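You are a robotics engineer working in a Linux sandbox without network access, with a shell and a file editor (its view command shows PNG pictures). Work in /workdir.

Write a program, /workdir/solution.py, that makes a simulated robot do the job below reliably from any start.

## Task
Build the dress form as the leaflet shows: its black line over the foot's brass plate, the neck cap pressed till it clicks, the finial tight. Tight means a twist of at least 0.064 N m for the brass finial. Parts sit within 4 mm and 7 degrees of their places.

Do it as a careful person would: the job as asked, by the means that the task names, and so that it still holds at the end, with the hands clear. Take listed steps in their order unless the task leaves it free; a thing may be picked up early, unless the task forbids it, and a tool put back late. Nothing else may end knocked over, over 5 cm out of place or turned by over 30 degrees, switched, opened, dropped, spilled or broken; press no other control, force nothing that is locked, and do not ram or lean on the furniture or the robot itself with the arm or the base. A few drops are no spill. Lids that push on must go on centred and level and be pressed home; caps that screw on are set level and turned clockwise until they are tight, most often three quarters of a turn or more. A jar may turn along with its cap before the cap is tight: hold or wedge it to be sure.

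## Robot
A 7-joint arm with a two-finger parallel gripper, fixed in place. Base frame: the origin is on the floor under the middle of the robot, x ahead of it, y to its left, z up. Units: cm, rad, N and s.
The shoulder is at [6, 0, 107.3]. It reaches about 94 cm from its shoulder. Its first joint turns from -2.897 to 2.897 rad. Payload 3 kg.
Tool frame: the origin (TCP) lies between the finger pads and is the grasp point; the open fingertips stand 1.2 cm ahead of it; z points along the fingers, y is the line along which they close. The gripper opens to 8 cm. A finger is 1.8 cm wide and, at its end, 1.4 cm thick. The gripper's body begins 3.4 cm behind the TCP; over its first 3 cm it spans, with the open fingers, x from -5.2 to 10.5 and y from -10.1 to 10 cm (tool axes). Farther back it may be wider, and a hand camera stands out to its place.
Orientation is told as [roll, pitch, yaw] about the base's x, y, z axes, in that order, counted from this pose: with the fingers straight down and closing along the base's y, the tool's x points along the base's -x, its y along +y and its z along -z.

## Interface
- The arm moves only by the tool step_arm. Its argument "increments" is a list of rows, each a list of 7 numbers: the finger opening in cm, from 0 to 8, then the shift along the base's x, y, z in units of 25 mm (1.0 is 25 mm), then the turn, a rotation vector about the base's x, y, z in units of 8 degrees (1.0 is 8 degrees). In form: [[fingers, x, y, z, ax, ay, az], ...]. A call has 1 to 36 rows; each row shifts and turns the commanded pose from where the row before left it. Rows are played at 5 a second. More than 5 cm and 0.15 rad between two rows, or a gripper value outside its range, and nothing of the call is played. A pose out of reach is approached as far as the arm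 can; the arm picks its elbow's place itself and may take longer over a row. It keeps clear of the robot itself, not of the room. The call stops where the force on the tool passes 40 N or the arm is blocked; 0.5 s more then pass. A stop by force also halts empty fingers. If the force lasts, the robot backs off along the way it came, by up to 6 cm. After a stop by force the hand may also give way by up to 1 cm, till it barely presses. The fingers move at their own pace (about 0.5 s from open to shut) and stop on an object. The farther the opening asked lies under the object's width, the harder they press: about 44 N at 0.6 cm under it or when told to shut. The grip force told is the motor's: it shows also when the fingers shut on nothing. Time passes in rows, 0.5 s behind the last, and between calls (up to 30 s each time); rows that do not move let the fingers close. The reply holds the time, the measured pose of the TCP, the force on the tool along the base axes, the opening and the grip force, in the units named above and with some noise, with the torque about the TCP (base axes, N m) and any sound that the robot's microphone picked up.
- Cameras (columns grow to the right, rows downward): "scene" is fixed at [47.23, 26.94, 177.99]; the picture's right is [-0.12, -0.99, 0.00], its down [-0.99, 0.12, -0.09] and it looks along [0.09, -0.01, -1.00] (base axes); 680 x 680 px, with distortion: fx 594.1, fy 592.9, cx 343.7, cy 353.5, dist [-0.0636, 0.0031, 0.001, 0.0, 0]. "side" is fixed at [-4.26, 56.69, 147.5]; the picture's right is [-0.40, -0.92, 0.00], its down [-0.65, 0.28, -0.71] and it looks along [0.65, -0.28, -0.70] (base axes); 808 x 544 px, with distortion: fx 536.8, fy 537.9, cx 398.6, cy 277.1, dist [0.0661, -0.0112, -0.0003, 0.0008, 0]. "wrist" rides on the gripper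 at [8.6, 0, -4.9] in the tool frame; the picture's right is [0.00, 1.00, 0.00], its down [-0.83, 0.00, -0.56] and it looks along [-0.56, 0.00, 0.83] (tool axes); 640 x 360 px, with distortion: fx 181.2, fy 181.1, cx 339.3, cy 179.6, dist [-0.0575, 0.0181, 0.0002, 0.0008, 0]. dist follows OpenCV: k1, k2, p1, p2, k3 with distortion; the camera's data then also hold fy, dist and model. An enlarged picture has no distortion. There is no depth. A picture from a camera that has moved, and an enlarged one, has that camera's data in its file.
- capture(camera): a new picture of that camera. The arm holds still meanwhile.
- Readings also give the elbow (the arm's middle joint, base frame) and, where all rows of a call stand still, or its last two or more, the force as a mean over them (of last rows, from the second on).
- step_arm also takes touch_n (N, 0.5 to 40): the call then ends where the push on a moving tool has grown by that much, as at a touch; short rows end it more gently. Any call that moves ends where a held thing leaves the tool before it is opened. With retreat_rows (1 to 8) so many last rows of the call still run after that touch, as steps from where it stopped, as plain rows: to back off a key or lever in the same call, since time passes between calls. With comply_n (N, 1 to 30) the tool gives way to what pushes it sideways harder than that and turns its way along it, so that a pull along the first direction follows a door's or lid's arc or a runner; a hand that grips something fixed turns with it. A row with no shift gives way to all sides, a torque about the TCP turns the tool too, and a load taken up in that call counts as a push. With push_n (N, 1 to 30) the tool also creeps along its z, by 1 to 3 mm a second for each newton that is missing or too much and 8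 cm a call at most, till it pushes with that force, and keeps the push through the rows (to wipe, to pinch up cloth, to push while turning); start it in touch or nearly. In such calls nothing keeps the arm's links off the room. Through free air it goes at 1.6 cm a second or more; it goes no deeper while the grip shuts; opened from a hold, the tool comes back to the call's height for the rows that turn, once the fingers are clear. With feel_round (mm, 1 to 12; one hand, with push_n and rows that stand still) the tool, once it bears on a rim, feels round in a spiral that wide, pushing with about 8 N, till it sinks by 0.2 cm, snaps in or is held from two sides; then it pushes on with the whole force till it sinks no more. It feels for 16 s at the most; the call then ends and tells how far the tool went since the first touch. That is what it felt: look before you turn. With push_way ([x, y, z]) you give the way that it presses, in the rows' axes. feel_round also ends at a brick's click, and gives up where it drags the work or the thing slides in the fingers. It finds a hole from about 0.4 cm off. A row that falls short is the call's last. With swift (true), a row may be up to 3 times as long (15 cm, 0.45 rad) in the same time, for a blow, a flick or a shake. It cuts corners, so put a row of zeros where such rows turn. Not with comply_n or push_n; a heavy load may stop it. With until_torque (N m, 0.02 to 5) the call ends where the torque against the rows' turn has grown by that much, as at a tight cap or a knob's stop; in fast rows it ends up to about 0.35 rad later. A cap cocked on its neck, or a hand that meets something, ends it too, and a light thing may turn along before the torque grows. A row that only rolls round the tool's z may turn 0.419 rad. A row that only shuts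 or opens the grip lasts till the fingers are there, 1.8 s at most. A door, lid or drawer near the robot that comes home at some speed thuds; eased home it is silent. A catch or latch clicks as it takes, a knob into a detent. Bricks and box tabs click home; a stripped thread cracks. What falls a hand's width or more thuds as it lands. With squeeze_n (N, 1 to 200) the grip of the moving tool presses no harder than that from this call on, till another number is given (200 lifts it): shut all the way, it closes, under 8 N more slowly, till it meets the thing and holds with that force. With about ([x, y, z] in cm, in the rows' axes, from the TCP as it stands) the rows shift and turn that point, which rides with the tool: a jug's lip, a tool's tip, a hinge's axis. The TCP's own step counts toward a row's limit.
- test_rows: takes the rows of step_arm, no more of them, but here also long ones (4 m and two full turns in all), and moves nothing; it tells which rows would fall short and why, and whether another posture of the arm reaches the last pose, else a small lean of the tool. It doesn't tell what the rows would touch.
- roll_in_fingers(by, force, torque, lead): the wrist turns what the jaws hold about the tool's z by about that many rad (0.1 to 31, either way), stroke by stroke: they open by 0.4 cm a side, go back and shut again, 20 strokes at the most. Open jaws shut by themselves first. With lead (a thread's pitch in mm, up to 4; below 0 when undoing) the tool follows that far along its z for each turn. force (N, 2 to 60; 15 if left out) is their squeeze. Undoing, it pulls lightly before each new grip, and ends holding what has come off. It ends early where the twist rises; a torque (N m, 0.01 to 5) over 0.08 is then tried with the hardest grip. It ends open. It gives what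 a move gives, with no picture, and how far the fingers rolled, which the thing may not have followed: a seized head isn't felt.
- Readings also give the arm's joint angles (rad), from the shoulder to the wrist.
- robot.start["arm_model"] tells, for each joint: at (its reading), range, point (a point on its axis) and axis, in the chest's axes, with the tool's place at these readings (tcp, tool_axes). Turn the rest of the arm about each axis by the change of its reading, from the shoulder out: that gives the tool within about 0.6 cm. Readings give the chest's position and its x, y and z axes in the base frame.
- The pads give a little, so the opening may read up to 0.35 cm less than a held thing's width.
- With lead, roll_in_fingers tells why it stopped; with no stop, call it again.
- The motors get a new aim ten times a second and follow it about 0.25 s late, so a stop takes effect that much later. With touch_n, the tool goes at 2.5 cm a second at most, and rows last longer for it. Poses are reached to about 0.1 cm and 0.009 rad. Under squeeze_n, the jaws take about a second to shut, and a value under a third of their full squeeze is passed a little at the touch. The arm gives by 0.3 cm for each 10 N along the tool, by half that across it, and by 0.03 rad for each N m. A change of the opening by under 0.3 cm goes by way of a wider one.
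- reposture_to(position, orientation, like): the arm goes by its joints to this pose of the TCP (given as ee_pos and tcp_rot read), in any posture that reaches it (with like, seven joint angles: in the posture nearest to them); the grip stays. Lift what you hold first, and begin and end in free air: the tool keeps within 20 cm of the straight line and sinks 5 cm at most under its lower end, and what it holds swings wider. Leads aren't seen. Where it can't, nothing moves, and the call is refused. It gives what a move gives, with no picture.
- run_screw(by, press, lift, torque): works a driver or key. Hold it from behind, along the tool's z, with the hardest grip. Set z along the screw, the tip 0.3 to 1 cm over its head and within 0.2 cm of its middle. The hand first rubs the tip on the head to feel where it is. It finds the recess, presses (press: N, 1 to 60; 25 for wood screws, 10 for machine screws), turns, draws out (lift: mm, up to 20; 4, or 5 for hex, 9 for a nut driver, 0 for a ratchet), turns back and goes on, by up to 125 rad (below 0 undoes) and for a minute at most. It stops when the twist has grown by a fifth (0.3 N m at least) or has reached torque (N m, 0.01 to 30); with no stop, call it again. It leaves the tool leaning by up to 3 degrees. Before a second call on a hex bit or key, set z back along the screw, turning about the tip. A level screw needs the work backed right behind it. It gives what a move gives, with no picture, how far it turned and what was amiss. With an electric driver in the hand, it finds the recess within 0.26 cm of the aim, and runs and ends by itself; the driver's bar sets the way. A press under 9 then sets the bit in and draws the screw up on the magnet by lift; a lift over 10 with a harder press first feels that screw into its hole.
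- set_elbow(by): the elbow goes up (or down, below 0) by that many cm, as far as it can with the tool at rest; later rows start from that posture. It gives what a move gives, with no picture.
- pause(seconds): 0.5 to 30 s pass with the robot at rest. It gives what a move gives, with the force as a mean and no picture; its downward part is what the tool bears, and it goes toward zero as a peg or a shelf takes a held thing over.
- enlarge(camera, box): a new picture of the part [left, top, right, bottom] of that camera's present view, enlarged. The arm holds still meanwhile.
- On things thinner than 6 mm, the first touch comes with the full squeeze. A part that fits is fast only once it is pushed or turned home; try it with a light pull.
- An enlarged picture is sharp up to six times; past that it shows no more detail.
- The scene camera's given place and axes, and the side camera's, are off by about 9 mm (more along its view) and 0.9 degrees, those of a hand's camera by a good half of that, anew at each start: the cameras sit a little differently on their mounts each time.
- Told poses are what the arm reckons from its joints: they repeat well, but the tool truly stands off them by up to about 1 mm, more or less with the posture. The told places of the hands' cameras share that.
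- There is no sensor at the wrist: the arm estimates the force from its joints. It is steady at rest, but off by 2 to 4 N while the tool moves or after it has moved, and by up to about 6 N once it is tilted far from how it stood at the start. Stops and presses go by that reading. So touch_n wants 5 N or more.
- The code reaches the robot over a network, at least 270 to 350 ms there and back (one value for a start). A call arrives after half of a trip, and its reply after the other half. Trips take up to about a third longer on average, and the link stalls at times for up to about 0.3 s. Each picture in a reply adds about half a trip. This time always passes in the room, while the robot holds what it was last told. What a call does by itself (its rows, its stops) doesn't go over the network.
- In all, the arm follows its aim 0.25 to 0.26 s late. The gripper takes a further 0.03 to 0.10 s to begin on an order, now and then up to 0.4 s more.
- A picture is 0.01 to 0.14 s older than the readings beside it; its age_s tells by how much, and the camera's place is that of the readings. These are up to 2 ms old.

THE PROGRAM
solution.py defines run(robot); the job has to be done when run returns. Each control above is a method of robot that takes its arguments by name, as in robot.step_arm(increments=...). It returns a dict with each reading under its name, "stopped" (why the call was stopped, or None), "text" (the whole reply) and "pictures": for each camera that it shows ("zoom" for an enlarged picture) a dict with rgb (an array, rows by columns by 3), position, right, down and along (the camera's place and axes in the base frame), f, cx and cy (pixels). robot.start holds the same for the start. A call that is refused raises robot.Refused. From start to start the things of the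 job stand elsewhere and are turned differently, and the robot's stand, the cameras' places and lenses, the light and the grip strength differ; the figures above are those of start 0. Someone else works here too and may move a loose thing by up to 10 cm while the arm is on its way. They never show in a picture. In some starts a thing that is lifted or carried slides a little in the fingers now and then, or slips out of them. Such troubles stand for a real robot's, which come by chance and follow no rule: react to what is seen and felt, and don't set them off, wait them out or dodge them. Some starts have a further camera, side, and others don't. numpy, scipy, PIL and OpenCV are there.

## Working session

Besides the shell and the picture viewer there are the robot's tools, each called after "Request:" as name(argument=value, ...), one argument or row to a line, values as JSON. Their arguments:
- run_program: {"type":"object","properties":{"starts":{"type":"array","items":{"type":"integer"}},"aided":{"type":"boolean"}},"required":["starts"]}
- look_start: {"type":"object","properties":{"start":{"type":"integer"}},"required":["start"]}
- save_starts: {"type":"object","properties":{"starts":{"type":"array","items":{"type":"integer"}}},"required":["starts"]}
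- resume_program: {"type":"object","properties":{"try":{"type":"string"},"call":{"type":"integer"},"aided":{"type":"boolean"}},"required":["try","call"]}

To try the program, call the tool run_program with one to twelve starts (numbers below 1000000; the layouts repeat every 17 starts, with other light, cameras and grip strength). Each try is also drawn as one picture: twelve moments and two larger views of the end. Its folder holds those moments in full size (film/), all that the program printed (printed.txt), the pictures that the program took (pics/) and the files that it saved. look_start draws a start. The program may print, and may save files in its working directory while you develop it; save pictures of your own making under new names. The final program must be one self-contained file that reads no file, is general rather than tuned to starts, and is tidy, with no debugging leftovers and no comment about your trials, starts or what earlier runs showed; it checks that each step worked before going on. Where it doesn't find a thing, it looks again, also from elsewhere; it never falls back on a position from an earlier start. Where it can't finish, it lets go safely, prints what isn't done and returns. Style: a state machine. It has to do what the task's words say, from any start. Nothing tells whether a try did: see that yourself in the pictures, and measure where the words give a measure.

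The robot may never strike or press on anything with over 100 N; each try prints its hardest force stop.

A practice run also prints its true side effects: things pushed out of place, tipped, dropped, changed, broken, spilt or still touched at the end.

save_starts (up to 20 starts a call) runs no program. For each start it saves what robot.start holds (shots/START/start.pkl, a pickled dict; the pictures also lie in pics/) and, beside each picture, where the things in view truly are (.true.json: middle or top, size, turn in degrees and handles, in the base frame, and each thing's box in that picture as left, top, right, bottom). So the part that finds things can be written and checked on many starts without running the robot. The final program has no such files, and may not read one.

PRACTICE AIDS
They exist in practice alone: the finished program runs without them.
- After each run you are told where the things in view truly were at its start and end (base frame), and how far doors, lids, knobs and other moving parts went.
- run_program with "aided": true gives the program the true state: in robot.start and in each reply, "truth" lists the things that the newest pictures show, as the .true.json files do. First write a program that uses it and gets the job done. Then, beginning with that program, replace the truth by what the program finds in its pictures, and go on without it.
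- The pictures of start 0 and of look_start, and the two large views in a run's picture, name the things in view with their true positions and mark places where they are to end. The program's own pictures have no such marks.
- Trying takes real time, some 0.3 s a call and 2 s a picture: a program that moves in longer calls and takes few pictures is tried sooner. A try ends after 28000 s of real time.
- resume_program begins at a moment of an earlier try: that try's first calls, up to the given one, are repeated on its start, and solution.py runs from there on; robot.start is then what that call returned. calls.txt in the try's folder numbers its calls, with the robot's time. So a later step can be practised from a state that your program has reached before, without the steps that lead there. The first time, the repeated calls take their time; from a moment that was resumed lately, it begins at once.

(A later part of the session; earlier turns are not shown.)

```bash
cd /workdir && ls && wc -l src/*.py && cat mk.sh && cat src/a_head.py src/b_solids.py src/c_parts.py
```

```text
b1.pkl
b2.pkl
bundle.py
core.py
data.py
devlib.py
devv.py
ed.py
exp1.py
exp2.py
exp3.py
exp4.py
exp5.py
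exp6.py
exp7.py
mk.sh
mont.py
mshots.py
o1.txt
o2.txt
ov.py
ov2.py
ovset.py
pics
qs.py
rect.py
rep.py
runs
shapes0.py
shots
solution.py
src
src_bak1
start0
t0.py
t1.py
t10.py
t11.py
t12.py
t13.py
t14.py
t15.py
t16.py
t17.py
t18.py
t19.pkl
t19.py
t2.py
t20.py
t3.py
t4.py
t5.py
t6.py
t7.py
t8.py
t9.py
t_b1.py
t_b2.py
t_fit0.py
top_truth.pkl
v
viz.py
worlds.pkl
  101 src/a_head.py
  143 src/b_solids.py
  148 src/c_parts.py
  173 src/d_fit.py
  268 src/e_find.py
  268 src/f_plan.py
  151 src/g_hand.py
  486 src/h_states.py
  103 src/z_dev.py
 1841 total
cd /workdir; cat src/[a-y]_*.py > core.py
if [ "$1" = dev ]; then cat core.py src/z_dev.py > solution.py; fi
if [ "$1" = final ]; then cp core.py solution.py; fi
if [ "$1" = resume ]; then python - "$2" "$3" <<'EOP'
import sys,pickle,base64
st=pickle.load(open('runs/%s/dev.pkl'%sys.argv[1],'rb'))[1]; c=int(sys.argv[2])
open('solution.py','w').write(open('core.py').read()+open('src/z_dev.py').read().replace('#RESUME','_RESUME=(%d,%r)'%(c,base64.b64encode(st[c]).decode())))
EOP
fi
"""Builds the dress form.

Every part is found by fitting its shape to the edges in camera pictures: roughly in the scene camera,
then closely in the wrist camera. A state machine fetches the parts in the leaflet's order, seats them,
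tightens the finial and turns the form back so that its black line stands over the brass plate.
Lengths are in cm, angles in rad, poses are 4 x 4 matrices in the base frame.
"""
import collections
import contextlib
import enum
import functools
import itertools

import cv2
import numpy as np
from scipy.spatial import ConvexHull, cKDTree
from scipy.spatial.transform import Rotation

DEG = np.pi / 180
EX, EY, EZ = np.eye(3)
ARM_ROOT = np.array([6.0, 0.0, 107.3])


# ---------------------------------------------------------------- poses

def unit(v):
    return v / np.maximum(np.linalg.norm(v, axis=-1, keepdims=True), 1e-12)


def wrap(angle):
    return (angle + np.pi) % (2 * np.pi) - np.pi


def turn(vector):
    return cv2.Rodrigues(np.asarray(vector, float))[0]


def turn_vector(rot):
    return Rotation.from_matrix(rot).as_rotvec()


def pose(position=(0, 0, 0), rot=np.eye(3)):
    result = np.eye(4)
    result[:3, :3], result[:3, 3] = rot, position
    return result


def upright(position, yaw=0.0):
    return pose(position, turn(yaw * EZ))


def inverse(frame):
    return pose(-frame[:3, :3].T @ frame[:3, 3], frame[:3, :3].T)


def apply(frame, points):
    return np.asarray(points, float) @ frame[:3, :3].T + frame[:3, 3]


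def shifted(frame, shift):
    return pose(frame[:3, 3] + shift, frame[:3, :3])


def twisted(frame, twist, centre):
    """The frame turned by twist[3:] about a point, then shifted by twist[:3]."""
    rot = turn(twist[3:])
    return pose(centre + rot @ (frame[:3, 3] - centre) + twist[:3], rot @ frame[:3, :3])


def yaw_of(frame):
    return np.arctan2(frame[1, 0] - frame[0, 1], frame[0, 0] + frame[1, 1])


def tilt_of(frame):
    return np.arccos(np.clip(frame[2, 2], -1, 1))


def is_down(frame):
    """Whether a thing in this pose has fallen over."""
    return tilt_of(frame) > 40 * DEG


def angle_between(a, b):
    return np.linalg.norm(turn_vector(a[:3, :3] @ b[:3, :3].T))


def heading(angle):
    return np.array([np.cos(angle), np.sin(angle), 0.0])


def azimuth_of(point):
    return np.arctan2(point[1] - ARM_ROOT[1], point[0] - ARM_ROOT[0])


def around_root(azimuth, radius, height):
    return ARM_ROOT * [1, 1, 0] + radius * heading(azimuth) + height * EZ


def flat_distance(a, b):
    return np.hypot(a[0] - b[0], a[1] - b[1])


# ---------------------------------------------------------------- solids

def edge_line(start, end, normal_a, normal_b, spacing=0.12):
    """Samples of a straight edge, as rows of point, tangent and the normals of its two faces."""
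    start, end = np.asarray(start, float), np.asarray(end, float)
    length = np.linalg.norm(end - start)
    count = int(np.clip(length / spacing, 2, 40))
    margin = min(0.1 / length, 0.25)
    points = start + np.linspace(margin, 1 - margin, count)[:, None] * (end - start)
    return np.stack(np.broadcast_arrays(points, unit(end - start), np.asarray(normal_a, float),
                                        np.asarray(normal_b, float)), axis=1)


def edge_loop(corners, normal):
    """Samples of a closed outline drawn on a flat face."""
    return np.concatenate([edge_line(a, b, normal, normal) for a, b in zip(corners, np.roll(corners, 1, axis=0))])


class Block:
    """A box between two corners, with edges eased by a bevel."""
    skin = None

    def __init__(self, low, high, bevel=0.0, rooted=False):
        self.low, self.high = np.minimum(low, high).astype(float), np.maximum(low, high).astype(float)
        middle, half = (self.low + self.high) / 2, (self.high - self.low) / 2
        lines = []
        for k, sign_i, sign_j in itertools.product(range(3), (-1, 1), (-1, 1)):
            along, a, b = np.eye(3)[k], sign_i * np.eye(3)[k - 1], sign_j * np.eye(3)[k - 2]
            at_root = rooted and a[2] + b[2] < 0
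            point = middle + (a + b) * (half - (0 if at_root else bevel))
            faces = (a + b + EZ,) * 2 if at_root else (a, b)
            lines.append(edge_line(point - along * half, point + along * half, *faces))
        self.edges = np.concatenate(lines)

    def contains(self, points, margin):
        return np.all((points > self.low + margin) & (points < self.high - margin), axis=-1)

    def cloud(self, spacing):
        ticks = [np.linspace(a, b, int(np.ceil((b - a) / spacing)) + 1) for a, b in zip(self.low, self.high)]
        grid = np.stack(np.meshgrid(*ticks), axis=-1).reshape(-1, 3)
        return grid[~self.contains(grid, 1e-6)]


class Loft:
    """A body of oval rings (z, half width, half depth, shift along y), listed from bottom to top.

    Round rings are given as (z, radius); a power over 2 makes the ovals squarer. The rings named in sharp
    show as edges; bore is the radius of a hole along the axis.
    """
    ANGLES = np.linspace(0, 2 * np.pi, 72, endpoint=False)

    def __init__(self, rings, sharp=(0, -1), bore=0.0, power=2.0):
        rings = np.array([(r[0], r[1], r[1], 0) if len(r) == 2 else (*r, 0)[:4] for r in rings], float)
        self.rings, self.bore, self.power = rings, bore, power
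        points, normals, firsts, lasts = [], [], [], []
        for lower, upper in zip(rings, rings[1:]):
            count = int(np.linalg.norm(upper - lower) / 0.17) + 2
            band, tangents = self.circles(np.linspace(lower, upper, count))
            points.append(band)
            normals.append(unit(np.cross(tangents, band[-1] - band[0])))
            firsts.append(normals[-1][0])
            lasts.append(normals[-1][-1])
        self.skin = np.concatenate(points), np.concatenate(normals)
        circles, tangents = self.circles(rings)
        below, above = [-EZ] + lasts, firsts + [EZ]
        self.edges = np.concatenate([np.zeros((0, 4, 3))] + [
            np.stack(np.broadcast_arrays(circles[i], unit(tangents[i]), below[i], above[i]), axis=1) for i in sharp])

    def circles(self, rings):
        z, a, b, y = (column[:, None] for column in rings.T)
        cos, sin = np.cos(self.ANGLES), np.sin(self.ANGLES)
        swell = (np.abs(cos) ** self.power + np.abs(sin) ** self.power) ** (-1 / self.power)
        points = np.stack(np.broadcast_arrays(a * swell * cos, y + b * swell * sin, z), axis=-1)
        return points, np.roll(points, -1, axis=1) - np.roll(points, 1, axis=1)

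    def ring_at(self, z):
        return [np.interp(z, self.rings[:, 0], self.rings[:, k]) for k in (1, 2, 3)]

    def contains(self, points, margin):
        x, y, z = np.moveaxis(points, -1, 0)
        a, b, shift = self.ring_at(z)
        inside = np.abs(x / (a - margin)) ** self.power + np.abs((y - shift) / (b - margin)) ** self.power < 1
        if self.bore:
            inside &= np.hypot(x, y) > self.bore + margin
        return inside & (z > self.rings[0, 0] + margin) & (z < self.rings[-1, 0] - margin)

    def cloud(self, spacing):
        points = self.skin[0].reshape(-1, 3)
        ends = [self.circles(self.rings[[0, -1]] * [1, k, k, 1])[0].reshape(-1, 3) for k in (0.1, 0.4, 0.7)]
        points = np.concatenate([self.circles(self.rings[[0, -1]])[0].reshape(-1, 3), points] + ends)
        return points[np.unique(np.round(points / spacing), axis=0, return_index=True)[1]]

    def horizon(self, eye):
        """The points where rays from the eye graze the skin, with the skin's normals there."""
        points, normals = self.skin
        facing = np.einsum("ijk,ijk->ij", normals, eye - points)
        found = []
        for axis in (0, 1):
            i, j = np.nonzero(facing * np.roll(facing, -1, axis) < 0)
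            if axis == 0:
                i, j = i[i < len(facing) - 1], j[i < len(facing) - 1]
            after = (i + 1, j) if axis == 0 else (i, (j + 1) % facing.shape[1])
            share = (facing[i, j] / (facing[i, j] - facing[after]))[:, None]
            found.append([(1 - share) * grid[i, j] + share * grid[after] for grid in (points, normals)])
        return np.concatenate([f[0] for f in found]), unit(np.concatenate([f[1] for f in found]))


class Shape:
    """Solids and drawn lines that move as one."""
    RAY_STEPS = np.cumsum(np.geomspace(0.12, 0.9, 26))

    def __init__(self, solids, marks=(), spacing=0.6):
        self.solids = solids
        self.edges = np.concatenate([s.edges for s in solids] + list(marks))
        self.cloud = np.concatenate([s.cloud(spacing) for s in solids])
        self.low, self.high = self.cloud.min(axis=0), self.cloud.max(axis=0)
        self.middle = np.array([0, 0, (self.low[2] + self.high[2]) / 2])
        self.width = (self.high - self.low)[:2].min()
        self.radius = np.linalg.norm(self.cloud - self.middle, axis=1).max()

    def hides(self, points, eye):
        """Whether this shape lies between the points and the eye, all in its own frame."""
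        rays = unit(eye - points)
        nearest = np.einsum("ij,ij->i", self.middle - points, rays)
        gap = np.linalg.norm(points + nearest[:, None] * rays - self.middle, axis=1)
        near = np.flatnonzero((gap < self.radius) & (nearest > -self.radius))
        begin = np.maximum(nearest[near] - self.radius, 0)
        samples = points[near, None] + (begin[:, None] + self.RAY_STEPS)[..., None] * rays[near, None]
        hidden = np.zeros(len(points), bool)
        for solid in self.solids:
            hidden[near] |= solid.contains(samples, 0.03).any(axis=1)
        return hidden

    def outline(self, eye):
        """Points of the edges that face the eye, and the normals of the planes through them and the eye."""
        point, tangent, face_a, face_b = np.moveaxis(self.edges, 1, 0)
        ray = unit(eye - point)
        shown = np.maximum(np.einsum("ij,ij->i", face_a, ray), np.einsum("ij,ij->i", face_b, ray)) > 0.05
        found = [(point[shown], unit(np.cross(tangent[shown], ray[shown])))]
        found += [s.horizon(eye) for s in self.solids if s.skin is not None]
        return np.concatenate([f[0] for f in found]), np.concatenate([f[1] for f in found])

# ---------------------------------------------------------------- the parts
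# Each part's frame lies in its underside, on the form's axis, with x along the oval and the front at -y.

TABLE = 74.0
BOARD_TOP = 0.8
OVAL = 2.3


def tenon(z, half_x=1.165, half_y=0.777, height=1.93):
    return Block([-half_x, -half_y, z], [half_x, half_y, z + height], rooted=True)


def front_line(loft):
    """The corners of the line down the front of a loft."""
    return np.array([(0, y - b - 0.02, z) for z, _, b, y in loft.rings])


def section_shape(lofts, others):
    marks = []
    for corners, side in itertools.product(map(front_line, lofts), (-0.1, 0.1)):
        for lower, upper in zip(corners, corners[1:]):
            normal = unit(np.cross(EX, upper - lower))
            marks.append(edge_line(lower + side * EX, upper + side * EX, normal, normal))
    return Shape(lofts + others, marks)


def rim(radius, z):
    """A circle that shows from above."""
    edges = Loft([(z - 1, radius), (z, radius)], sharp=(-1,)).edges
    edges[:, 2] = EZ
    return edges


def flat_box(half_x, half_y, z):
    return np.array([[-half_x, -half_y, z], [half_x, -half_y, z], [half_x, half_y, z], [-half_x, half_y, z]])


HIP_BODY = Loft([(0, 4.60, 3.11, 0.09), (1.2, 4.67, 3.20, 0.135), (2.4, 4.66, 3.22, 0.16), (3.6, 4.345, 3.04, 0.11),
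            (4.79, 3.895, 2.75, 0.04)], power=OVAL)
WAIST_BODY = Loft([(0, 3.90, 2.755, 0.035), (0.92, 3.56, 2.53, 0), (1.84, 3.24, 2.30, -0.03), (2.76, 3.15, 2.26, -0.05),
              (3.68, 3.33, 2.38, -0.08), (4.6, 3.54, 2.49, -0.15)], power=OVAL)
BUST_BODY = Loft([(0, 3.55, 2.46, -0.13), (1.05, 3.85, 2.79, -0.32), (2.1, 3.96, 3.05, -0.46), (3.15, 4.20, 3.0, -0.30),
             (4.2, 4.33, 2.81, -0.095)], power=OVAL)
SHOULDER_BODY = Loft([(0, 4.33, 2.825, -0.10), (0.8, 4.6, 2.62, 0), (1.6, 4.8, 2.39, 0.07), (2.1, 4.735, 2.16, 0.08),
                 (2.6, 4.33, 1.94, 0.09), (3.1, 3.29, 1.68, 0.10), (3.6, 1.865, 1.43, 0.09), (4.0, 1.33, 1.35, 0.045)],
                sharp=(0,), power=OVAL)
NECK = Loft([(4.0, 1.3), (4.6, 1.31), (5.79, 1.285)], sharp=(-1,))

PINE = (-0.3, 0.07, 0.02)
WHITE, SLATE, IRON = (0.25, -0.2, -0.42), (-0.42, -0.3, -0.56), (-0.64, -0.22, -0.47)
RED, WALNUT, LINEN, BRASS = (-0.25, 0.77, 0.41), (-0.45, 0.14, 0.02), (0.08, -0.1, -0.155), (-0.5, 0.13, 0.98)


class Thing:
    """A kind of thing on the table.

    colour is told against the table's; turns is how often the shape repeats in a full turn, 0 if it is round;
    seat is its height over the foot's underside in the finished form.
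    """

    def __init__(self, name, shape, colour, turns, seat=0.0):
        self.name, self.shape, self.colour = name, shape, np.float32(colour)
        self.turns, self.seat = turns, seat
        self.line = np.concatenate([front_line(s) for s in shape.solids if s.skin is not None]) if colour is LINEN else None

    def yaws(self, rot):
        """Yaws that cover all the ways in which the thing can look in this orientation."""
        turns = self.turns if rot[2, 2] > 0.99 else 1
        return np.arange(0, 2 * np.pi / turns - 1e-6, min(1.2 / self.shape.radius, 15 * DEG)) if turns else np.zeros(1)

    def resting(self, rot, spot, height):
        """The pose with this orientation whose middle is over the spot and whose lowest point is at that height."""
        low = ((self.shape.cloud - self.shape.middle) @ rot[2]).min()
        return pose(np.array([spot[0], spot[1], height - low]) - rot @ self.shape.middle, rot)

    def lying(self):
        """The orientations, other than upright, in which the thing can rest."""
        if self not in PARTS or self is CUSHION:
            return []
        count = np.arange(600) + 0.5
        ups = np.array([np.sin(b) * heading(a) + np.cos(b) * EZ for a, b in zip(2.39996 * count, np.arccos(1 - count / 300))])
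        if not self.turns:
            ups = np.array([np.sin(b) * EX + np.cos(b) * EZ for b in np.linspace(0, np.pi, 61)])
        heights = -(ups @ (self.shape.cloud - self.shape.cloud.mean(axis=0)).T).min(axis=1)
        lowest = np.where(ups @ ups.T > np.cos(20 * DEG), heights, np.inf).min(axis=1)
        ups = ups[(heights <= lowest) & (ups[:, 2] < 0.85) & ((ups[:, 1] >= 0) | (self.turns != 2))]
        return [turn(unit(np.cross(up, EZ) + 1e-9 * EY) * np.arccos(up[2])) for up in ups]


FOOT = Thing("foot", Shape(
    [Loft([(0, 5.75), (0.46, 5.75), (1.0, 3.37)], sharp=(0,)), Loft([(1.0, 3.37), (2.36, 3.37)], sharp=(-1,)),
     Block([-1.5, -3.55, 1.45], [1.5, -2.9, 2.21])], [edge_loop(flat_box(0.61, 0.457, 2.36), EZ)]), IRON, 1)
CUSHION = Thing("pin cushion", Shape(
    [Loft([(0, 2.35), (0.34, 2.71), (0.95, 2.88), (1.48, 2.71), (1.83, 2.23)], sharp=(), bore=1.38)],
    [rim(1.02, 1.44), rim(1.38, 1.83)]), RED, 0, 2.4)
POST = Thing("post", Shape(
    [Block([-0.576, -0.4, 0], [0.576, 0.4, 1.6]), tenon(7.8, 0.576, 0.4, 1.57),
     Loft([(1.6, 0.88), (3.77, 0.88), (4.2, 0.63), (4.7, 0.83), (5.2, 0.63), (5.63, 0.88), (7.8, 0.88)])]),
    WALNUT, 2, 0.8)
PLATE = Thing("oval plate", Shape(
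    [Loft([(0, 4.42, 2.92), (0.15, 4.57, 3.08), (0.82, 4.57, 3.08), (0.97, 4.42, 2.92)], sharp=(), power=OVAL),
     tenon(0.97)]), WALNUT, 2, 8.6)
HIP = Thing("hip section", section_shape([HIP_BODY], [tenon(4.79)]), LINEN, 1, 9.55)
WAIST = Thing("waist section", section_shape([WAIST_BODY], [tenon(4.6)]), LINEN, 1, 14.33)
BUST = Thing("bust section", section_shape([BUST_BODY], [tenon(4.2)]), LINEN, 1, 18.93)
SHOULDER = Thing("shoulder section", section_shape(
    [SHOULDER_BODY, NECK], [Loft([(5.79, 0.49), (6.39, 0.49), (6.575, 0.38)], sharp=(0,))]), LINEN, 1, 23.12)
CAP = Thing("neck cap", Shape(
    [Loft([(0, 1.385), (0.57, 1.44), (1.06, 1.44), (1.41, 1.2)]), Loft([(1.41, 0.29), (2.12, 0.29), (2.3, 0.19)], sharp=(0,))]),
    WALNUT, 0, 28.9)
FINIAL = Thing("finial", Shape(
    [Loft([(0, 0.77), (0.1, 0.775), (0.5, 0.575), (0.72, 0.85), (1.21, 1.09), (1.98, 1.135), (2.58, 0.79)])]),
    BRASS, 0, 30.3)
PARTS = [CUSHION, POST, PLATE, HIP, WAIST, BUST, SHOULDER, CAP, FINIAL]

BOARDS = [Thing("board", Shape([Block([-14.5, -14.5, 0], [14.5, 14.5, BOARD_TOP])], spacing=1.0), SLATE, 4) for _ in range(2)]
HOLDER = Thing("holder", Shape([Block([-2, -2, -0.1], [2, 2, 1.6])]), PINE, 4)
POST_IN_HOLDER = Thing("post in its holder", Shape(HOLDER.shape.solids + POST.shape.solids), PINE, 2)
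LEAFLET = Thing("leaflet", Shape([Block([-21, -0.1, -15.2], [21, 0.1, 15.2])], spacing=1.5), WHITE, 1)
LEAFLET_LEAN = turn(-29.5 * DEG * EX)
POST_END_FOR_END = pose(2 * POST.shape.middle, turn(np.pi * EX))


class Hold:
    """A place to grip a part.

    widths are those along x and y, or one if it is round; floor is the fingertips' lowest height;
    swing is how many degrees the fingers may slant from the part's axis.
    """

    def __init__(self, widths, floor, swing=84, cost=0.0):
        self.widths, self.floor, self.swing, self.cost = widths, floor, swing, cost


HOLDS = {
    CUSHION: [Hold([5.7], 0.05)],
    POST: [Hold([1.15, 0.8], 7.8), Hold([1.76], 5.5, 108, cost=1.0)],
    PLATE: [Hold([2.33, 1.55], 0.97)],
    HIP: [Hold([2.33, 1.55], 4.79)],
    WAIST: [Hold([2.33, 1.55], 4.6)],
    BUST: [Hold([2.33, 1.55], 4.2)],
    SHOULDER: [Hold([2.6], 3.95)],
    CAP: [Hold([2.85], 0.0, 168)],
    FINIAL: [Hold([2.25], 0.35, 168)],
}
ENTRY = {CUSHION: 0.3, POST: 3.5, PLATE: 1.6, HIP: 1.95, WAIST: 1.95, BUST: 1.95, SHOULDER: 1.95, CAP: 0.8, FINIAL: 0.9}
PROUD = {CAP: 0.2, FINIAL: 0.6}
```

```bash
cd /workdir && cat src/h_states.py
```

```text
# ---------------------------------------------------------------- the state machine

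State = enum.Enum("State", "START SEEK CALIBRATE CHOOSE INSPECT PLAN GRASP CARRY PUT_ASIDE SEAT REFIND PRESS SCREW "
                           "VERIFY STRAIGHTEN RECOVER GIVE_UP FINISH END")


class Builder:
    """Has a method for each state, which does that step, checks it and gives the next state."""
    PATIENCE = 16
    TIGHT = 0.1

    def __init__(self, robot):
        self.robot, self.hand, self.map = robot, Hand(robot), Map()
        scene = robot.start["pictures"]["scene"]
        self.middle = View(scene).ground([scene["cx"], scene["cy"]], TABLE)
        self.built, self.awkward, self.fastened, self.straight = [], [], set(), False
        self.part, self.grip, self.goal, self.holding, self.staging = FOOT, None, None, False, False
        self.last_place, self.searches, self.false_finds, self.failed_grips = self.middle, 0, [], []
        self.haunts = collections.defaultdict(list)
        self.visits = collections.Counter()

    def step(self, state):
        self.visits[state, self.part] += 1
        if self.visits[state, self.part] > self.PATIENCE:
            return State.GIVE_UP
        try:
            return getattr(self, state.name.lower())()
        except (Setback, self.robot.Refused) as trouble:
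            print(f"{self.part.name}, {state.name.lower()}: {trouble}")
            return {State.GIVE_UP: State.FINISH, State.FINISH: State.END}.get(state, State.RECOVER)

    # ---- going about and looking

    def room(self, *without):
        return Room(self.hand.arm, self.map.places(*without))

    def load(self):
        return apply(inverse(self.grip.tool), self.part.shape.cloud) if self.holding else None

    def travel(self, goal):
        load = self.load()
        way = self.room().route(cleared(self.hand.tool, load), cleared(goal, load), max(self.hand.opening, self.hand.asked), load)
        if way is None:
            raise Setback("no clear way")
        self.hand.cruise(way)
        if not np.allclose(way[-1], goal):
            self.hand.move([goal])

    def go_high(self, azimuth, radius, pitch=0.0):
        self.travel(pose(around_root(azimuth, radius, OVER_ALL), tool_rot(azimuth, pitch)))

    def view_of(self, thing, frame, margin):
        view = self.hand.look(apply(frame, thing.shape.cloud), margin)
        view.covers += [(other.shape, place) for other, place in self.map.places(thing, LEAFLET, *BOARDS).items()
                        if flat_distance(place[:3, 3], frame[:3, 3]) < 25]
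        if self.holding and thing is not self.part:
            view.covers.append((self.part.shape, view.tool @ inverse(self.grip.tool)))
        return view

    def go_to_see(self, thing, frame, earlier, distance):
        """Goes where the camera sees the thing well, from a side that differs from the earlier views'."""
        middle = apply(frame, thing.shape.middle)
        sights = [unit(middle - view.eye) for view in earlier]
        line_seen = thing.line is None or any(abs(sight @ frame[:3, 1]) > 0.4 for sight in sights)

        def cost(viewpoint):
            tool, sight = viewpoint
            sameness = sum(max(70 * DEG - abs(wrap(np.arctan2(*sight[:2]) - np.arctan2(*old[:2]))), 0) for old in sights)
            way = np.linalg.norm((tool - self.hand.tool)[:3, 3]) / 30 + abs(yaw_and_lean(tool)[0] - yaw_and_lean(self.hand.tool)[0]) / 4
            edge_on = 0 if line_seen else max(0.55 - abs(sight @ frame[:3, 1]), 0)
            return 4 * sameness + way + 8 * edge_on + 4 * abs(sight[2] + 0.72) + np.linalg.norm(tool[:3, 3] - middle) / 10

        if not self.holding:
            self.hand.asked = 8.0
        for more in (0, 10, 20):
            viewpoints = self.room(thing).viewpoints(middle, distance + more, self.load())
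            if viewpoints:
                return self.travel(min(viewpoints, key=cost)[0])
        raise Setback(f"no place from which to see the {thing.name}")

    def examine(self, thing, reach):
        """Measures the thing, within reach of its place on the map, from two sides or more. Tells whether it is there."""
        frame, views = self.map[thing], []
        for count in range(1, 5):
            self.go_to_see(thing, frame, views, 11 if reach < 5 else 24)
            views.append(self.view_of(thing, frame, reach + 0.5))
            score, found = recognise(thing, frame, views[::-1], reach)
            sure = score > 0.69 - 0.035 * count
            if score > PLAUSIBLE:
                frame, reach = found, 1.0
                if thing.line is not None:
                    frame, margin = rightway(thing, frame, views)
                    sure &= margin > 0.8
            if count > 1 and (sure or score < PLAUSIBLE):
                break
        if sure:
            self.map.measure(thing, frame)
        return sure

    def look_in_hand(self):
        if not self.still_held():
            raise Setback("it has left the fingers")
        view = self.view_of(self.part, self.hand.tool @ inverse(self.grip.tool), 1.0)
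        score, held = in_hand(self.part, inverse(self.grip.tool), view)
        if score < PLAUSIBLE:
            raise Setback("it does not show in the fingers")
        self.grip.tool = inverse(held)

    def overview(self):
        """An overview from a place that the present search has not used yet, and whether the scene camera took it."""
        count, self.searches = self.searches % 8, self.searches + 1
        azimuth = azimuth_of(self.middle)
        if count in (0, 2):
            self.go_high(min(azimuth + (count - 1) * 90 * DEG, 150 * DEG), 35)
            tiles = [self.robot.enlarge(camera="scene", box=[left, top, left + 236, top + 236])["pictures"]["zoom"]
                     for left, top in itertools.product((0, 222, 444), repeat=2)]
            return Overview(tiles, self.middle, 64, told_camera(tiles[0])), True
        spot = self.last_place if count == 1 else around_root(azimuth + (0, -22, 22, -40, 40)[count - 3] * DEG, 64, TABLE)
        self.hand.asked = 8.0
        self.go_high(azimuth_of(spot), np.clip(flat_distance(spot, ARM_ROOT) - 6, 35, 62), 12 * DEG)
        tiles = [self.hand.enlarge([left, top, left + 160, top + 90]) for left, top in itertools.product((190, 330), (60, 135, 210))]
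        return Overview([picture for picture, _ in tiles], spot, 30, tiles[0][1] @ self.hand.mount), False

    # ---- where parts are to go

    def misturn(self, part):
        """How far a keyed part is turned from the foot's front."""
        return wrap(part.turns * (yaw_of(self.map[part]) - yaw_of(self.map[FOOT]))) / max(part.turns, 1)

    def base(self):
        return [thing for thing in self.built if thing is not CUSHION][-1]

    def next_part(self):
        return next((part for part in PARTS if part not in self.built), None)

    def seats(self, part):
        """The part's poses on the form as it stands."""
        base = self.base()
        yaw = yaw_of(self.map[FOOT]) + self.misturn(base) - np.clip(self.misturn(base), -DEG, DEG)
        axis = apply(self.map[base], (0, 0, base.shape.high[2] - 1))
        spot = [axis[0], axis[1], self.map[base][2, 3] + part.seat - base.seat]
        return [upright(spot, yaw + spin) for spin in np.linspace(0, 2 * np.pi, part.turns or 24, endpoint=False)]

    def sits(self, part):
        offset = inverse(self.seats(part)[0]) @ self.map[part]
        turned = abs(self.misturn(part) - self.misturn(self.base())) if part.turns else 0
        return (np.hypot(*offset[:2, 3]) < 0.28 and abs(offset[2, 3]) < PROUD.get(part, 0) + 0.25
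                and tilt_of(offset) < 7 * DEG and turned < 10 * DEG)

    def spare_spots(self, part):
        """The roomiest handy spots of the boards."""
        others, foot = self.room(part, *BOARDS).tree, self.map[FOOT][:3, 3]

        def merit(spot):
            radius = flat_distance(spot, ARM_ROOT)
            return min(others.query(spot + 5 * EZ)[0], 14) + min(flat_distance(spot, foot), 24) / 2 - abs(radius - 58) / 4 - max(radius - 68, 0)

        ticks = np.linspace(-1, 1, 9) * (12 - part.shape.radius)
        spots = [apply(self.map[board], (x, y, 0)) * [1, 1, 0] + (TABLE + BOARD_TOP) * EZ
                 for board in BOARDS if board in self.map for x in ticks for y in ticks]
        return sorted((spot for spot in spots if others.query(spot + 2 * EZ)[0] > part.shape.radius + 1.5), key=merit)[-2:]

    def goals_for(self, part, staging):
        """Gives for a grip the poses in which the part may be let go: on a spare spot if staging, else on its seat."""
        if staging:
            return functools.partial(set_downs, part, spots=self.spare_spots(part))
        return lambda grip: self.seats(part)

    def hemmed_in(self):
        """The parts that the growing form will make hard to fetch."""
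        places, result = self.map.places(), []
        for part in PARTS:
            frame = places.pop(part, None)
            if part not in (CUSHION, POST) and frame is not None:
                later = best_grip(Room(self.hand.arm, places), part, frame, self.goals_for(part, False))[0]
                if later > 3 and later > best_grip(self.room(part), part, frame, self.goals_for(part, True))[0] + 0.5:
                    result.append(part)
            places[part] = self.seats(part)[0]
        return result

    def doubt_top(self):
        """Has the form's top part measured again before anything more is put on it."""
        self.built = self.built[:-1] or self.built

    # ---- the fingers

    def still_held(self):
        return self.holding and self.hand.opening > self.grip.width / 3

    def release(self):
        self.hand.open(self.grip.opening)
        if self.holding:
            self.map.measured[self.part] = self.hand.tool @ inverse(self.grip.tool)
        self.holding = False
        self.hand.move([backed_off(self.hand.tool)], 1.5)

    def reach_over(self, part, height, opening):
        """Brings the open fingers straight down to this height of a part on top of the form; gives that pose."""
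        spot = apply(self.map[part], (0, 0, height))
        tool = pose(spot, tool_rot(azimuth_of(spot) + WRIST_MIDDLE))
        self.grip = Grip(inverse(self.map[part]) @ tool, HOLDS[part][0].widths[0], 0)
        self.hand.asked = opening
        self.travel(backed_off(tool))
        self.hand.close_in(tool)
        return tool

    def clasp(self):
        self.hand.shut(12 if self.part is CUSHION else 40)
        if not -0.5 - 0.5 * (self.part is CUSHION) < self.hand.opening - self.grip.width < 0.3:
            raise Setback("the fingers did not shut on it rightly")

    # ---- the states

    def start(self):
        self.hand.move([pose(around_root(azimuth_of(self.hand.tool[:3, 3]), 38, 112), self.hand.tool[:3, :3])])
        return State.SEEK

    def seek(self):
        """Takes one overview and looks in it for the part, and for all else that is not where the map has it."""
        overview, from_scene = self.overview()
        register = self.map.seen if from_scene else self.map.measured
        if from_scene:
            register.update(overview.leaflet() if LEAFLET not in self.map else {})
            register.update({board: frame for board, frame in overview.boards().items() if board not in self.map})
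        missing = [thing for thing in [FOOT, *PARTS] if thing not in self.map]
        for thing, frame in [*self.map.places(*BOARDS).items(), *((self.part, frame) for frame in self.false_finds)]:
            frame = self.map.as_seen(frame) if from_scene else frame
            if from_scene and thing in PARTS and thing not in [self.part, *self.built] and not overview.shows(thing, frame):
                missing.append(thing)
            else:
                overview.cross_out(thing.shape, frame)
        found = overview.locate([POST_IN_HOLDER if thing is POST and HOLDER not in self.map else thing
                                 for thing in missing if from_scene or thing is self.part])
        if POST_IN_HOLDER in found:
            found[POST] = found[HOLDER] = found.pop(POST_IN_HOLDER)
        for thing, frame in found.items():
            self.map.forget(thing)
            register[thing] = frame
        if self.part not in self.map and self.haunts[self.part]:
            self.map.measured[self.part] = self.haunts[self.part].pop()
        if self.part not in self.map or (LEAFLET not in self.map and self.searches < 3):
            return State.SEEK
        return State.CALIBRATE if self.part is FOOT else State.INSPECT

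    def calibrate(self):
        """Measures the foot from all round, which also tells how the wrist camera truly sits."""
        hand, frame = self.hand, self.map[FOOT]
        self.go_high(azimuth_of(frame[:3, 3]), max(flat_distance(frame[:3, 3], ARM_ROOT) - 20, 35))
        views = [self.view_of(FOOT, frame, 5)]
        score, frame = recognise(FOOT, frame, views, 5)
        if score < PLAUSIBLE:
            self.map.forget(FOOT)
            raise Setback("it is not where it was seen")
        for distance in (24, 11, 11, 22, 11, 11):
            self.map.measure(FOOT, frame)
            self.go_to_see(FOOT, frame, views[1:], distance)
            views.append(self.view_of(FOOT, frame, 2))
            frame = upright(frame[:3, 3] * [1, 1, 0] + TABLE * EZ, plate_side(frame, views))
            frame, hand.mount = calibrate(FOOT.shape, frame, views, hand.told_mount, hand.mount)
        if support(FOOT.shape, frame, views).min() < PLAUSIBLE:
            hand.mount = hand.told_mount
            raise Setback("its views do not agree")
        self.map.measure(FOOT, frame)
        self.built, self.searches = [FOOT], 0
        self.awkward = self.hemmed_in()
        return State.CHOOSE

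    def choose(self):
        if not self.built:
            self.part = FOOT
            return State.CALIBRATE if FOOT in self.map else State.SEEK
        if self.next_part() is None:
            return State.VERIFY
        self.staging = bool(self.awkward)
        self.part = self.awkward[0] if self.staging else self.next_part()
        return State.INSPECT if self.part in self.map else State.SEEK

    def inspect(self):
        """Measures the part, and goes on by where it is: still to be fetched, to be fastened, or in its place."""
        part, frame = self.part, self.map[self.part]
        if not self.examine(part, 2.5):
            self.map.forget(part)
            if self.searches:
                self.false_finds.append(frame)
            else:
                self.last_place = frame[:3, 3]
            raise Setback("it is not where it was thought to be")
        self.searches, self.false_finds = 0, []
        if part is not self.next_part() or not self.sits(part):
            return State.PLAN
        proud = self.map[part][2, 3] - self.seats(part)[0][2, 3]
        if part is CAP and CAP not in self.fastened and (self.visits[State.PRESS, CAP] < 3 or proud > 0.1):
            return State.PRESS
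        if part is FINIAL and (FINIAL not in self.fastened or proud > 0.25):
            return State.SCREW
        self.built.append(part)
        return State.CHOOSE

    def plan(self):
        """Chooses a grip that takes the part to its seat, or else to a spot where it can be gripped anew."""
        part, frame, room = self.part, self.map[self.part], self.room(self.part)
        if part is POST and is_down(frame):
            self.staging = True
            if frame[:3, 2] @ heading(azimuth_of(frame[:3, 3])) > 0:
                frame = self.map.measured[POST] = frame @ POST_END_FOR_END
        best, self.grip = np.inf, None
        for staging in sorted({self.staging, True}):
            detour = staging * (6 if part is POST else 2)
            if best > detour + 2:
                cost, grip = best_grip(room, part, frame, self.goals_for(part, staging), self.failed_grips)
                if cost + detour < best:
                    best, self.grip, self.staging = cost + detour, grip, staging
        if self.grip is not None:
            return State.GRASP
        if part in self.awkward:
            self.awkward.remove(part)
        else:
            gaps = {other: flat_distance(self.map[other][:3, 3], frame[:3, 3]) for other in PARTS
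                    if other in self.map and other not in [part, POST, *self.built]}
            self.awkward = [other for other in sorted(gaps, key=gaps.get)[:1] if gaps[other] < 16]
        return State.CHOOSE

    def grasp(self):
        hand, part, grip, frame = self.hand, self.part, self.grip, self.map[self.part]
        hand.asked = grip.opening
        self.failed_grips.append(frame @ grip.tool)
        self.travel(backed_off(frame @ grip.tool))
        view = self.view_of(part, frame, 1.0)
        frame = fit(part.shape, frame, [view], [0.05, 0.05, 0.03, 0.01, 0.01, 0.02], 0.15)
        if support(part.shape, frame, [view])[0] < PLAUSIBLE:
            self.failed_grips.pop()
            raise Setback("it is no longer where it was measured")
        tool = frame @ grip.tool
        hand.move([backed_off(tool, 3.0)])
        if hand.creep(tool, -tool[:3, 2], 0.25) and np.linalg.norm((hand.tool - tool)[:3, 3]) > 0.3:
            raise Setback("the fingers met something")
        self.clasp()
        self.holding, self.failed_grips = True, []
        self.haunts[part] = [self.seats(part)[0], frame] * 2
        self.map.forget(part)
        hand.move([shifted(hand.tool, (ENTRY[part] + 1.5) * EZ)], 0.8)
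        return State.CARRY

    def carry(self):
        self.look_in_hand()
        cost, self.goal = best_release(self.room(), self.grip, self.goals_for(self.part, self.staging)(self.grip))
        if cost == np.inf:
            self.staging = True
            return State.CARRY
        self.travel(arrival(self.goal @ self.grip.tool))
        return State.PUT_ASIDE if self.staging else State.SEAT

    def put_aside(self):
        self.look_in_hand()
        tool = self.goal @ self.grip.tool
        self.hand.move([shifted(tool, 4 * EZ), shifted(tool, 1.0 * EZ)], 1.5)
        if not self.hand.creep(shifted(tool, -1.2 * EZ)):
            raise Setback("the board was not felt")
        self.release()
        self.awkward = [part for part in self.awkward if part is not self.part]
        return State.CHOOSE

    def seat(self):
        hand, part, base = self.hand, self.part, self.base()
        self.look_in_hand()
        view = self.view_of(base, self.map[base], 1.0)
        frame = fit(base.shape, self.map[base], [view], [0.15, 0.15, 0.01, 0.003, 0.003, 0.02], 0.2)
        if support(base.shape, frame, [view])[0] < PLAUSIBLE:
            return State.REFIND
        self.map.measured[base] = frame
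        self.goal = min(self.seats(part), key=lambda seat: angle_between(seat, self.goal))
        tool = self.goal @ self.grip.tool
        resting, hover = shifted(tool, PROUD.get(part, 0) * EZ), shifted(tool, (ENTRY[part] + 0.35) * EZ)
        hand.move([shifted(hover, 2.5 * EZ)])
        hand.close_in(hover)
        hand.clicked = False
        hand.creep(shifted(resting, -0.5 * EZ))
        for options in ({}, {"feel_round": 4}):
            if hand.tool[2, 3] > resting[2, 3] + 0.17 and self.still_held():
                hand.press(10, **options)
        if hand.tool[2, 3] > resting[2, 3] + 0.17 or not self.still_held():
            if self.still_held() and self.visits[State.SEAT, part] % 3 == 0:
                self.staging = True
                self.doubt_top()
            raise Setback("it did not go onto its seat")
        self.release()
        return State.INSPECT

    def refind(self):
        """The form's top is not where it was measured: the form has been moved, or has lost that part."""
        base, before = self.base(), self.map[self.base()]
        if self.examine(base, 11) and abs((self.map[base] - before)[2, 3]) < 0.5:
            spin = wrap(base.turns * (yaw_of(self.map[base]) - yaw_of(before))) / max(base.turns, 1)
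            twist = np.r_[(self.map[base] - before)[:2, 3], 0, 0, 0, spin if abs(spin) > 6 * DEG else 0]
            self.map.measured.update({thing: twisted(self.map[thing], twist, before[:3, 3]) for thing in self.built if thing is not base})
        elif base is FOOT:
            raise Setback("the foot is not to be seen")
        else:
            self.built.remove(base)
            self.staging = True
        return State.CARRY

    def press(self):
        """Presses on the cap with the fingertips, on both sides of its stud."""
        tool = self.reach_over(CAP, 3.2, 1.1)
        if not self.hand.creep(shifted(tool, -1.2 * EZ)):
            raise Setback("it was not felt")
        for force in (24, 30):
            self.hand.press(force)
            if self.hand.clicked:
                self.fastened.add(CAP)
                break
        self.hand.move([backed_off(tool)], 1.5)
        return State.INSPECT

    def screw(self):
        tool = self.reach_over(FINIAL, 1.7, 4.5)
        for _ in range(8):
            tight = self.hand.screw(8, self.TIGHT)
            tool[2, 3] = self.hand.tool[2, 3]
            if tight:
                self.fastened.add(FINIAL)
                break
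            self.hand.move([tool])
        self.release()
        return State.INSPECT

    def verify(self):
        """Measures how far each oval part of the finished form is turned from the brass plate."""
        views, keyed = [], [SHOULDER, BUST, WAIST, HIP, PLATE]
        for _ in range(2):
            self.go_to_see(BUST, self.map[BUST], views, 20)
            views.append(self.hand.look(np.concatenate([apply(self.map[part], part.shape.cloud) for part in keyed]), 0.5))
        for part in keyed:
            self.map.measured[part] = turned_in_form(part, self.map.places(), views)
        self.straight = max(abs(self.misturn(part)) for part in keyed) < 4 * DEG
        return State.FINISH if self.straight else State.STRAIGHTEN

    def straighten(self):
        """Tightening winds up the play of all joints; dying swings of the cap leave each near its middle."""
        self.reach_over(CAP, 1.5, 5.0)
        self.clasp()
        start, misturn = self.hand.tool, self.misturn(SHOULDER)
        for swing in (13, -10, 7, -4.5, 2, 0):
            self.hand.move([pose(start[:3, 3], turn((swing * DEG - misturn) * EZ) @ start[:3, :3])])
        self.release()
        return State.VERIFY

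    def recover(self):
        """Gets the hand clear, and goes on with the part if it is still held, or else from the start of its step."""
        if self.still_held():
            self.hand.move([shifted(self.hand.tool, 3 * EZ)], 1.0)
            return State.CARRY
        if self.holding:
            self.holding, self.last_place = False, self.hand.tool[:3, 3]
            self.doubt_top()
        self.hand.open(max(self.hand.opening, self.grip.opening if self.grip else 0))
        self.hand.move([backed_off(self.hand.tool)], 1.5)
        return State.CHOOSE

    def give_up(self):
        """Tells what is not done, and sets a held part down: on a free spot if it can, else where it is."""
        undone = [f"the {part.name}" for part in PARTS if part not in self.built]
        print("Not done:", ", ".join(undone + ["the black line over the brass plate"]))
        if self.still_held():
            cost, goal = best_release(self.room(), self.grip, self.goals_for(self.part, True)(self.grip))
            if cost < np.inf:
                with contextlib.suppress(Setback):
                    self.travel(shifted(goal @ self.grip.tool, 4 * EZ))
            self.hand.creep(shifted(self.hand.tool, (TABLE - self.hand.tool[2, 3]) * EZ))
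            self.release()
        self.holding = False
        return State.FINISH

    def finish(self):
        self.go_high(azimuth_of(self.hand.tool[:3, 3]), 35)
        if self.straight:
            print("The dress form is built.")
        return State.END


def run(robot):
    builder, state = Builder(robot), State.START
    while state is not State.END:
        state = builder.step(state)
```

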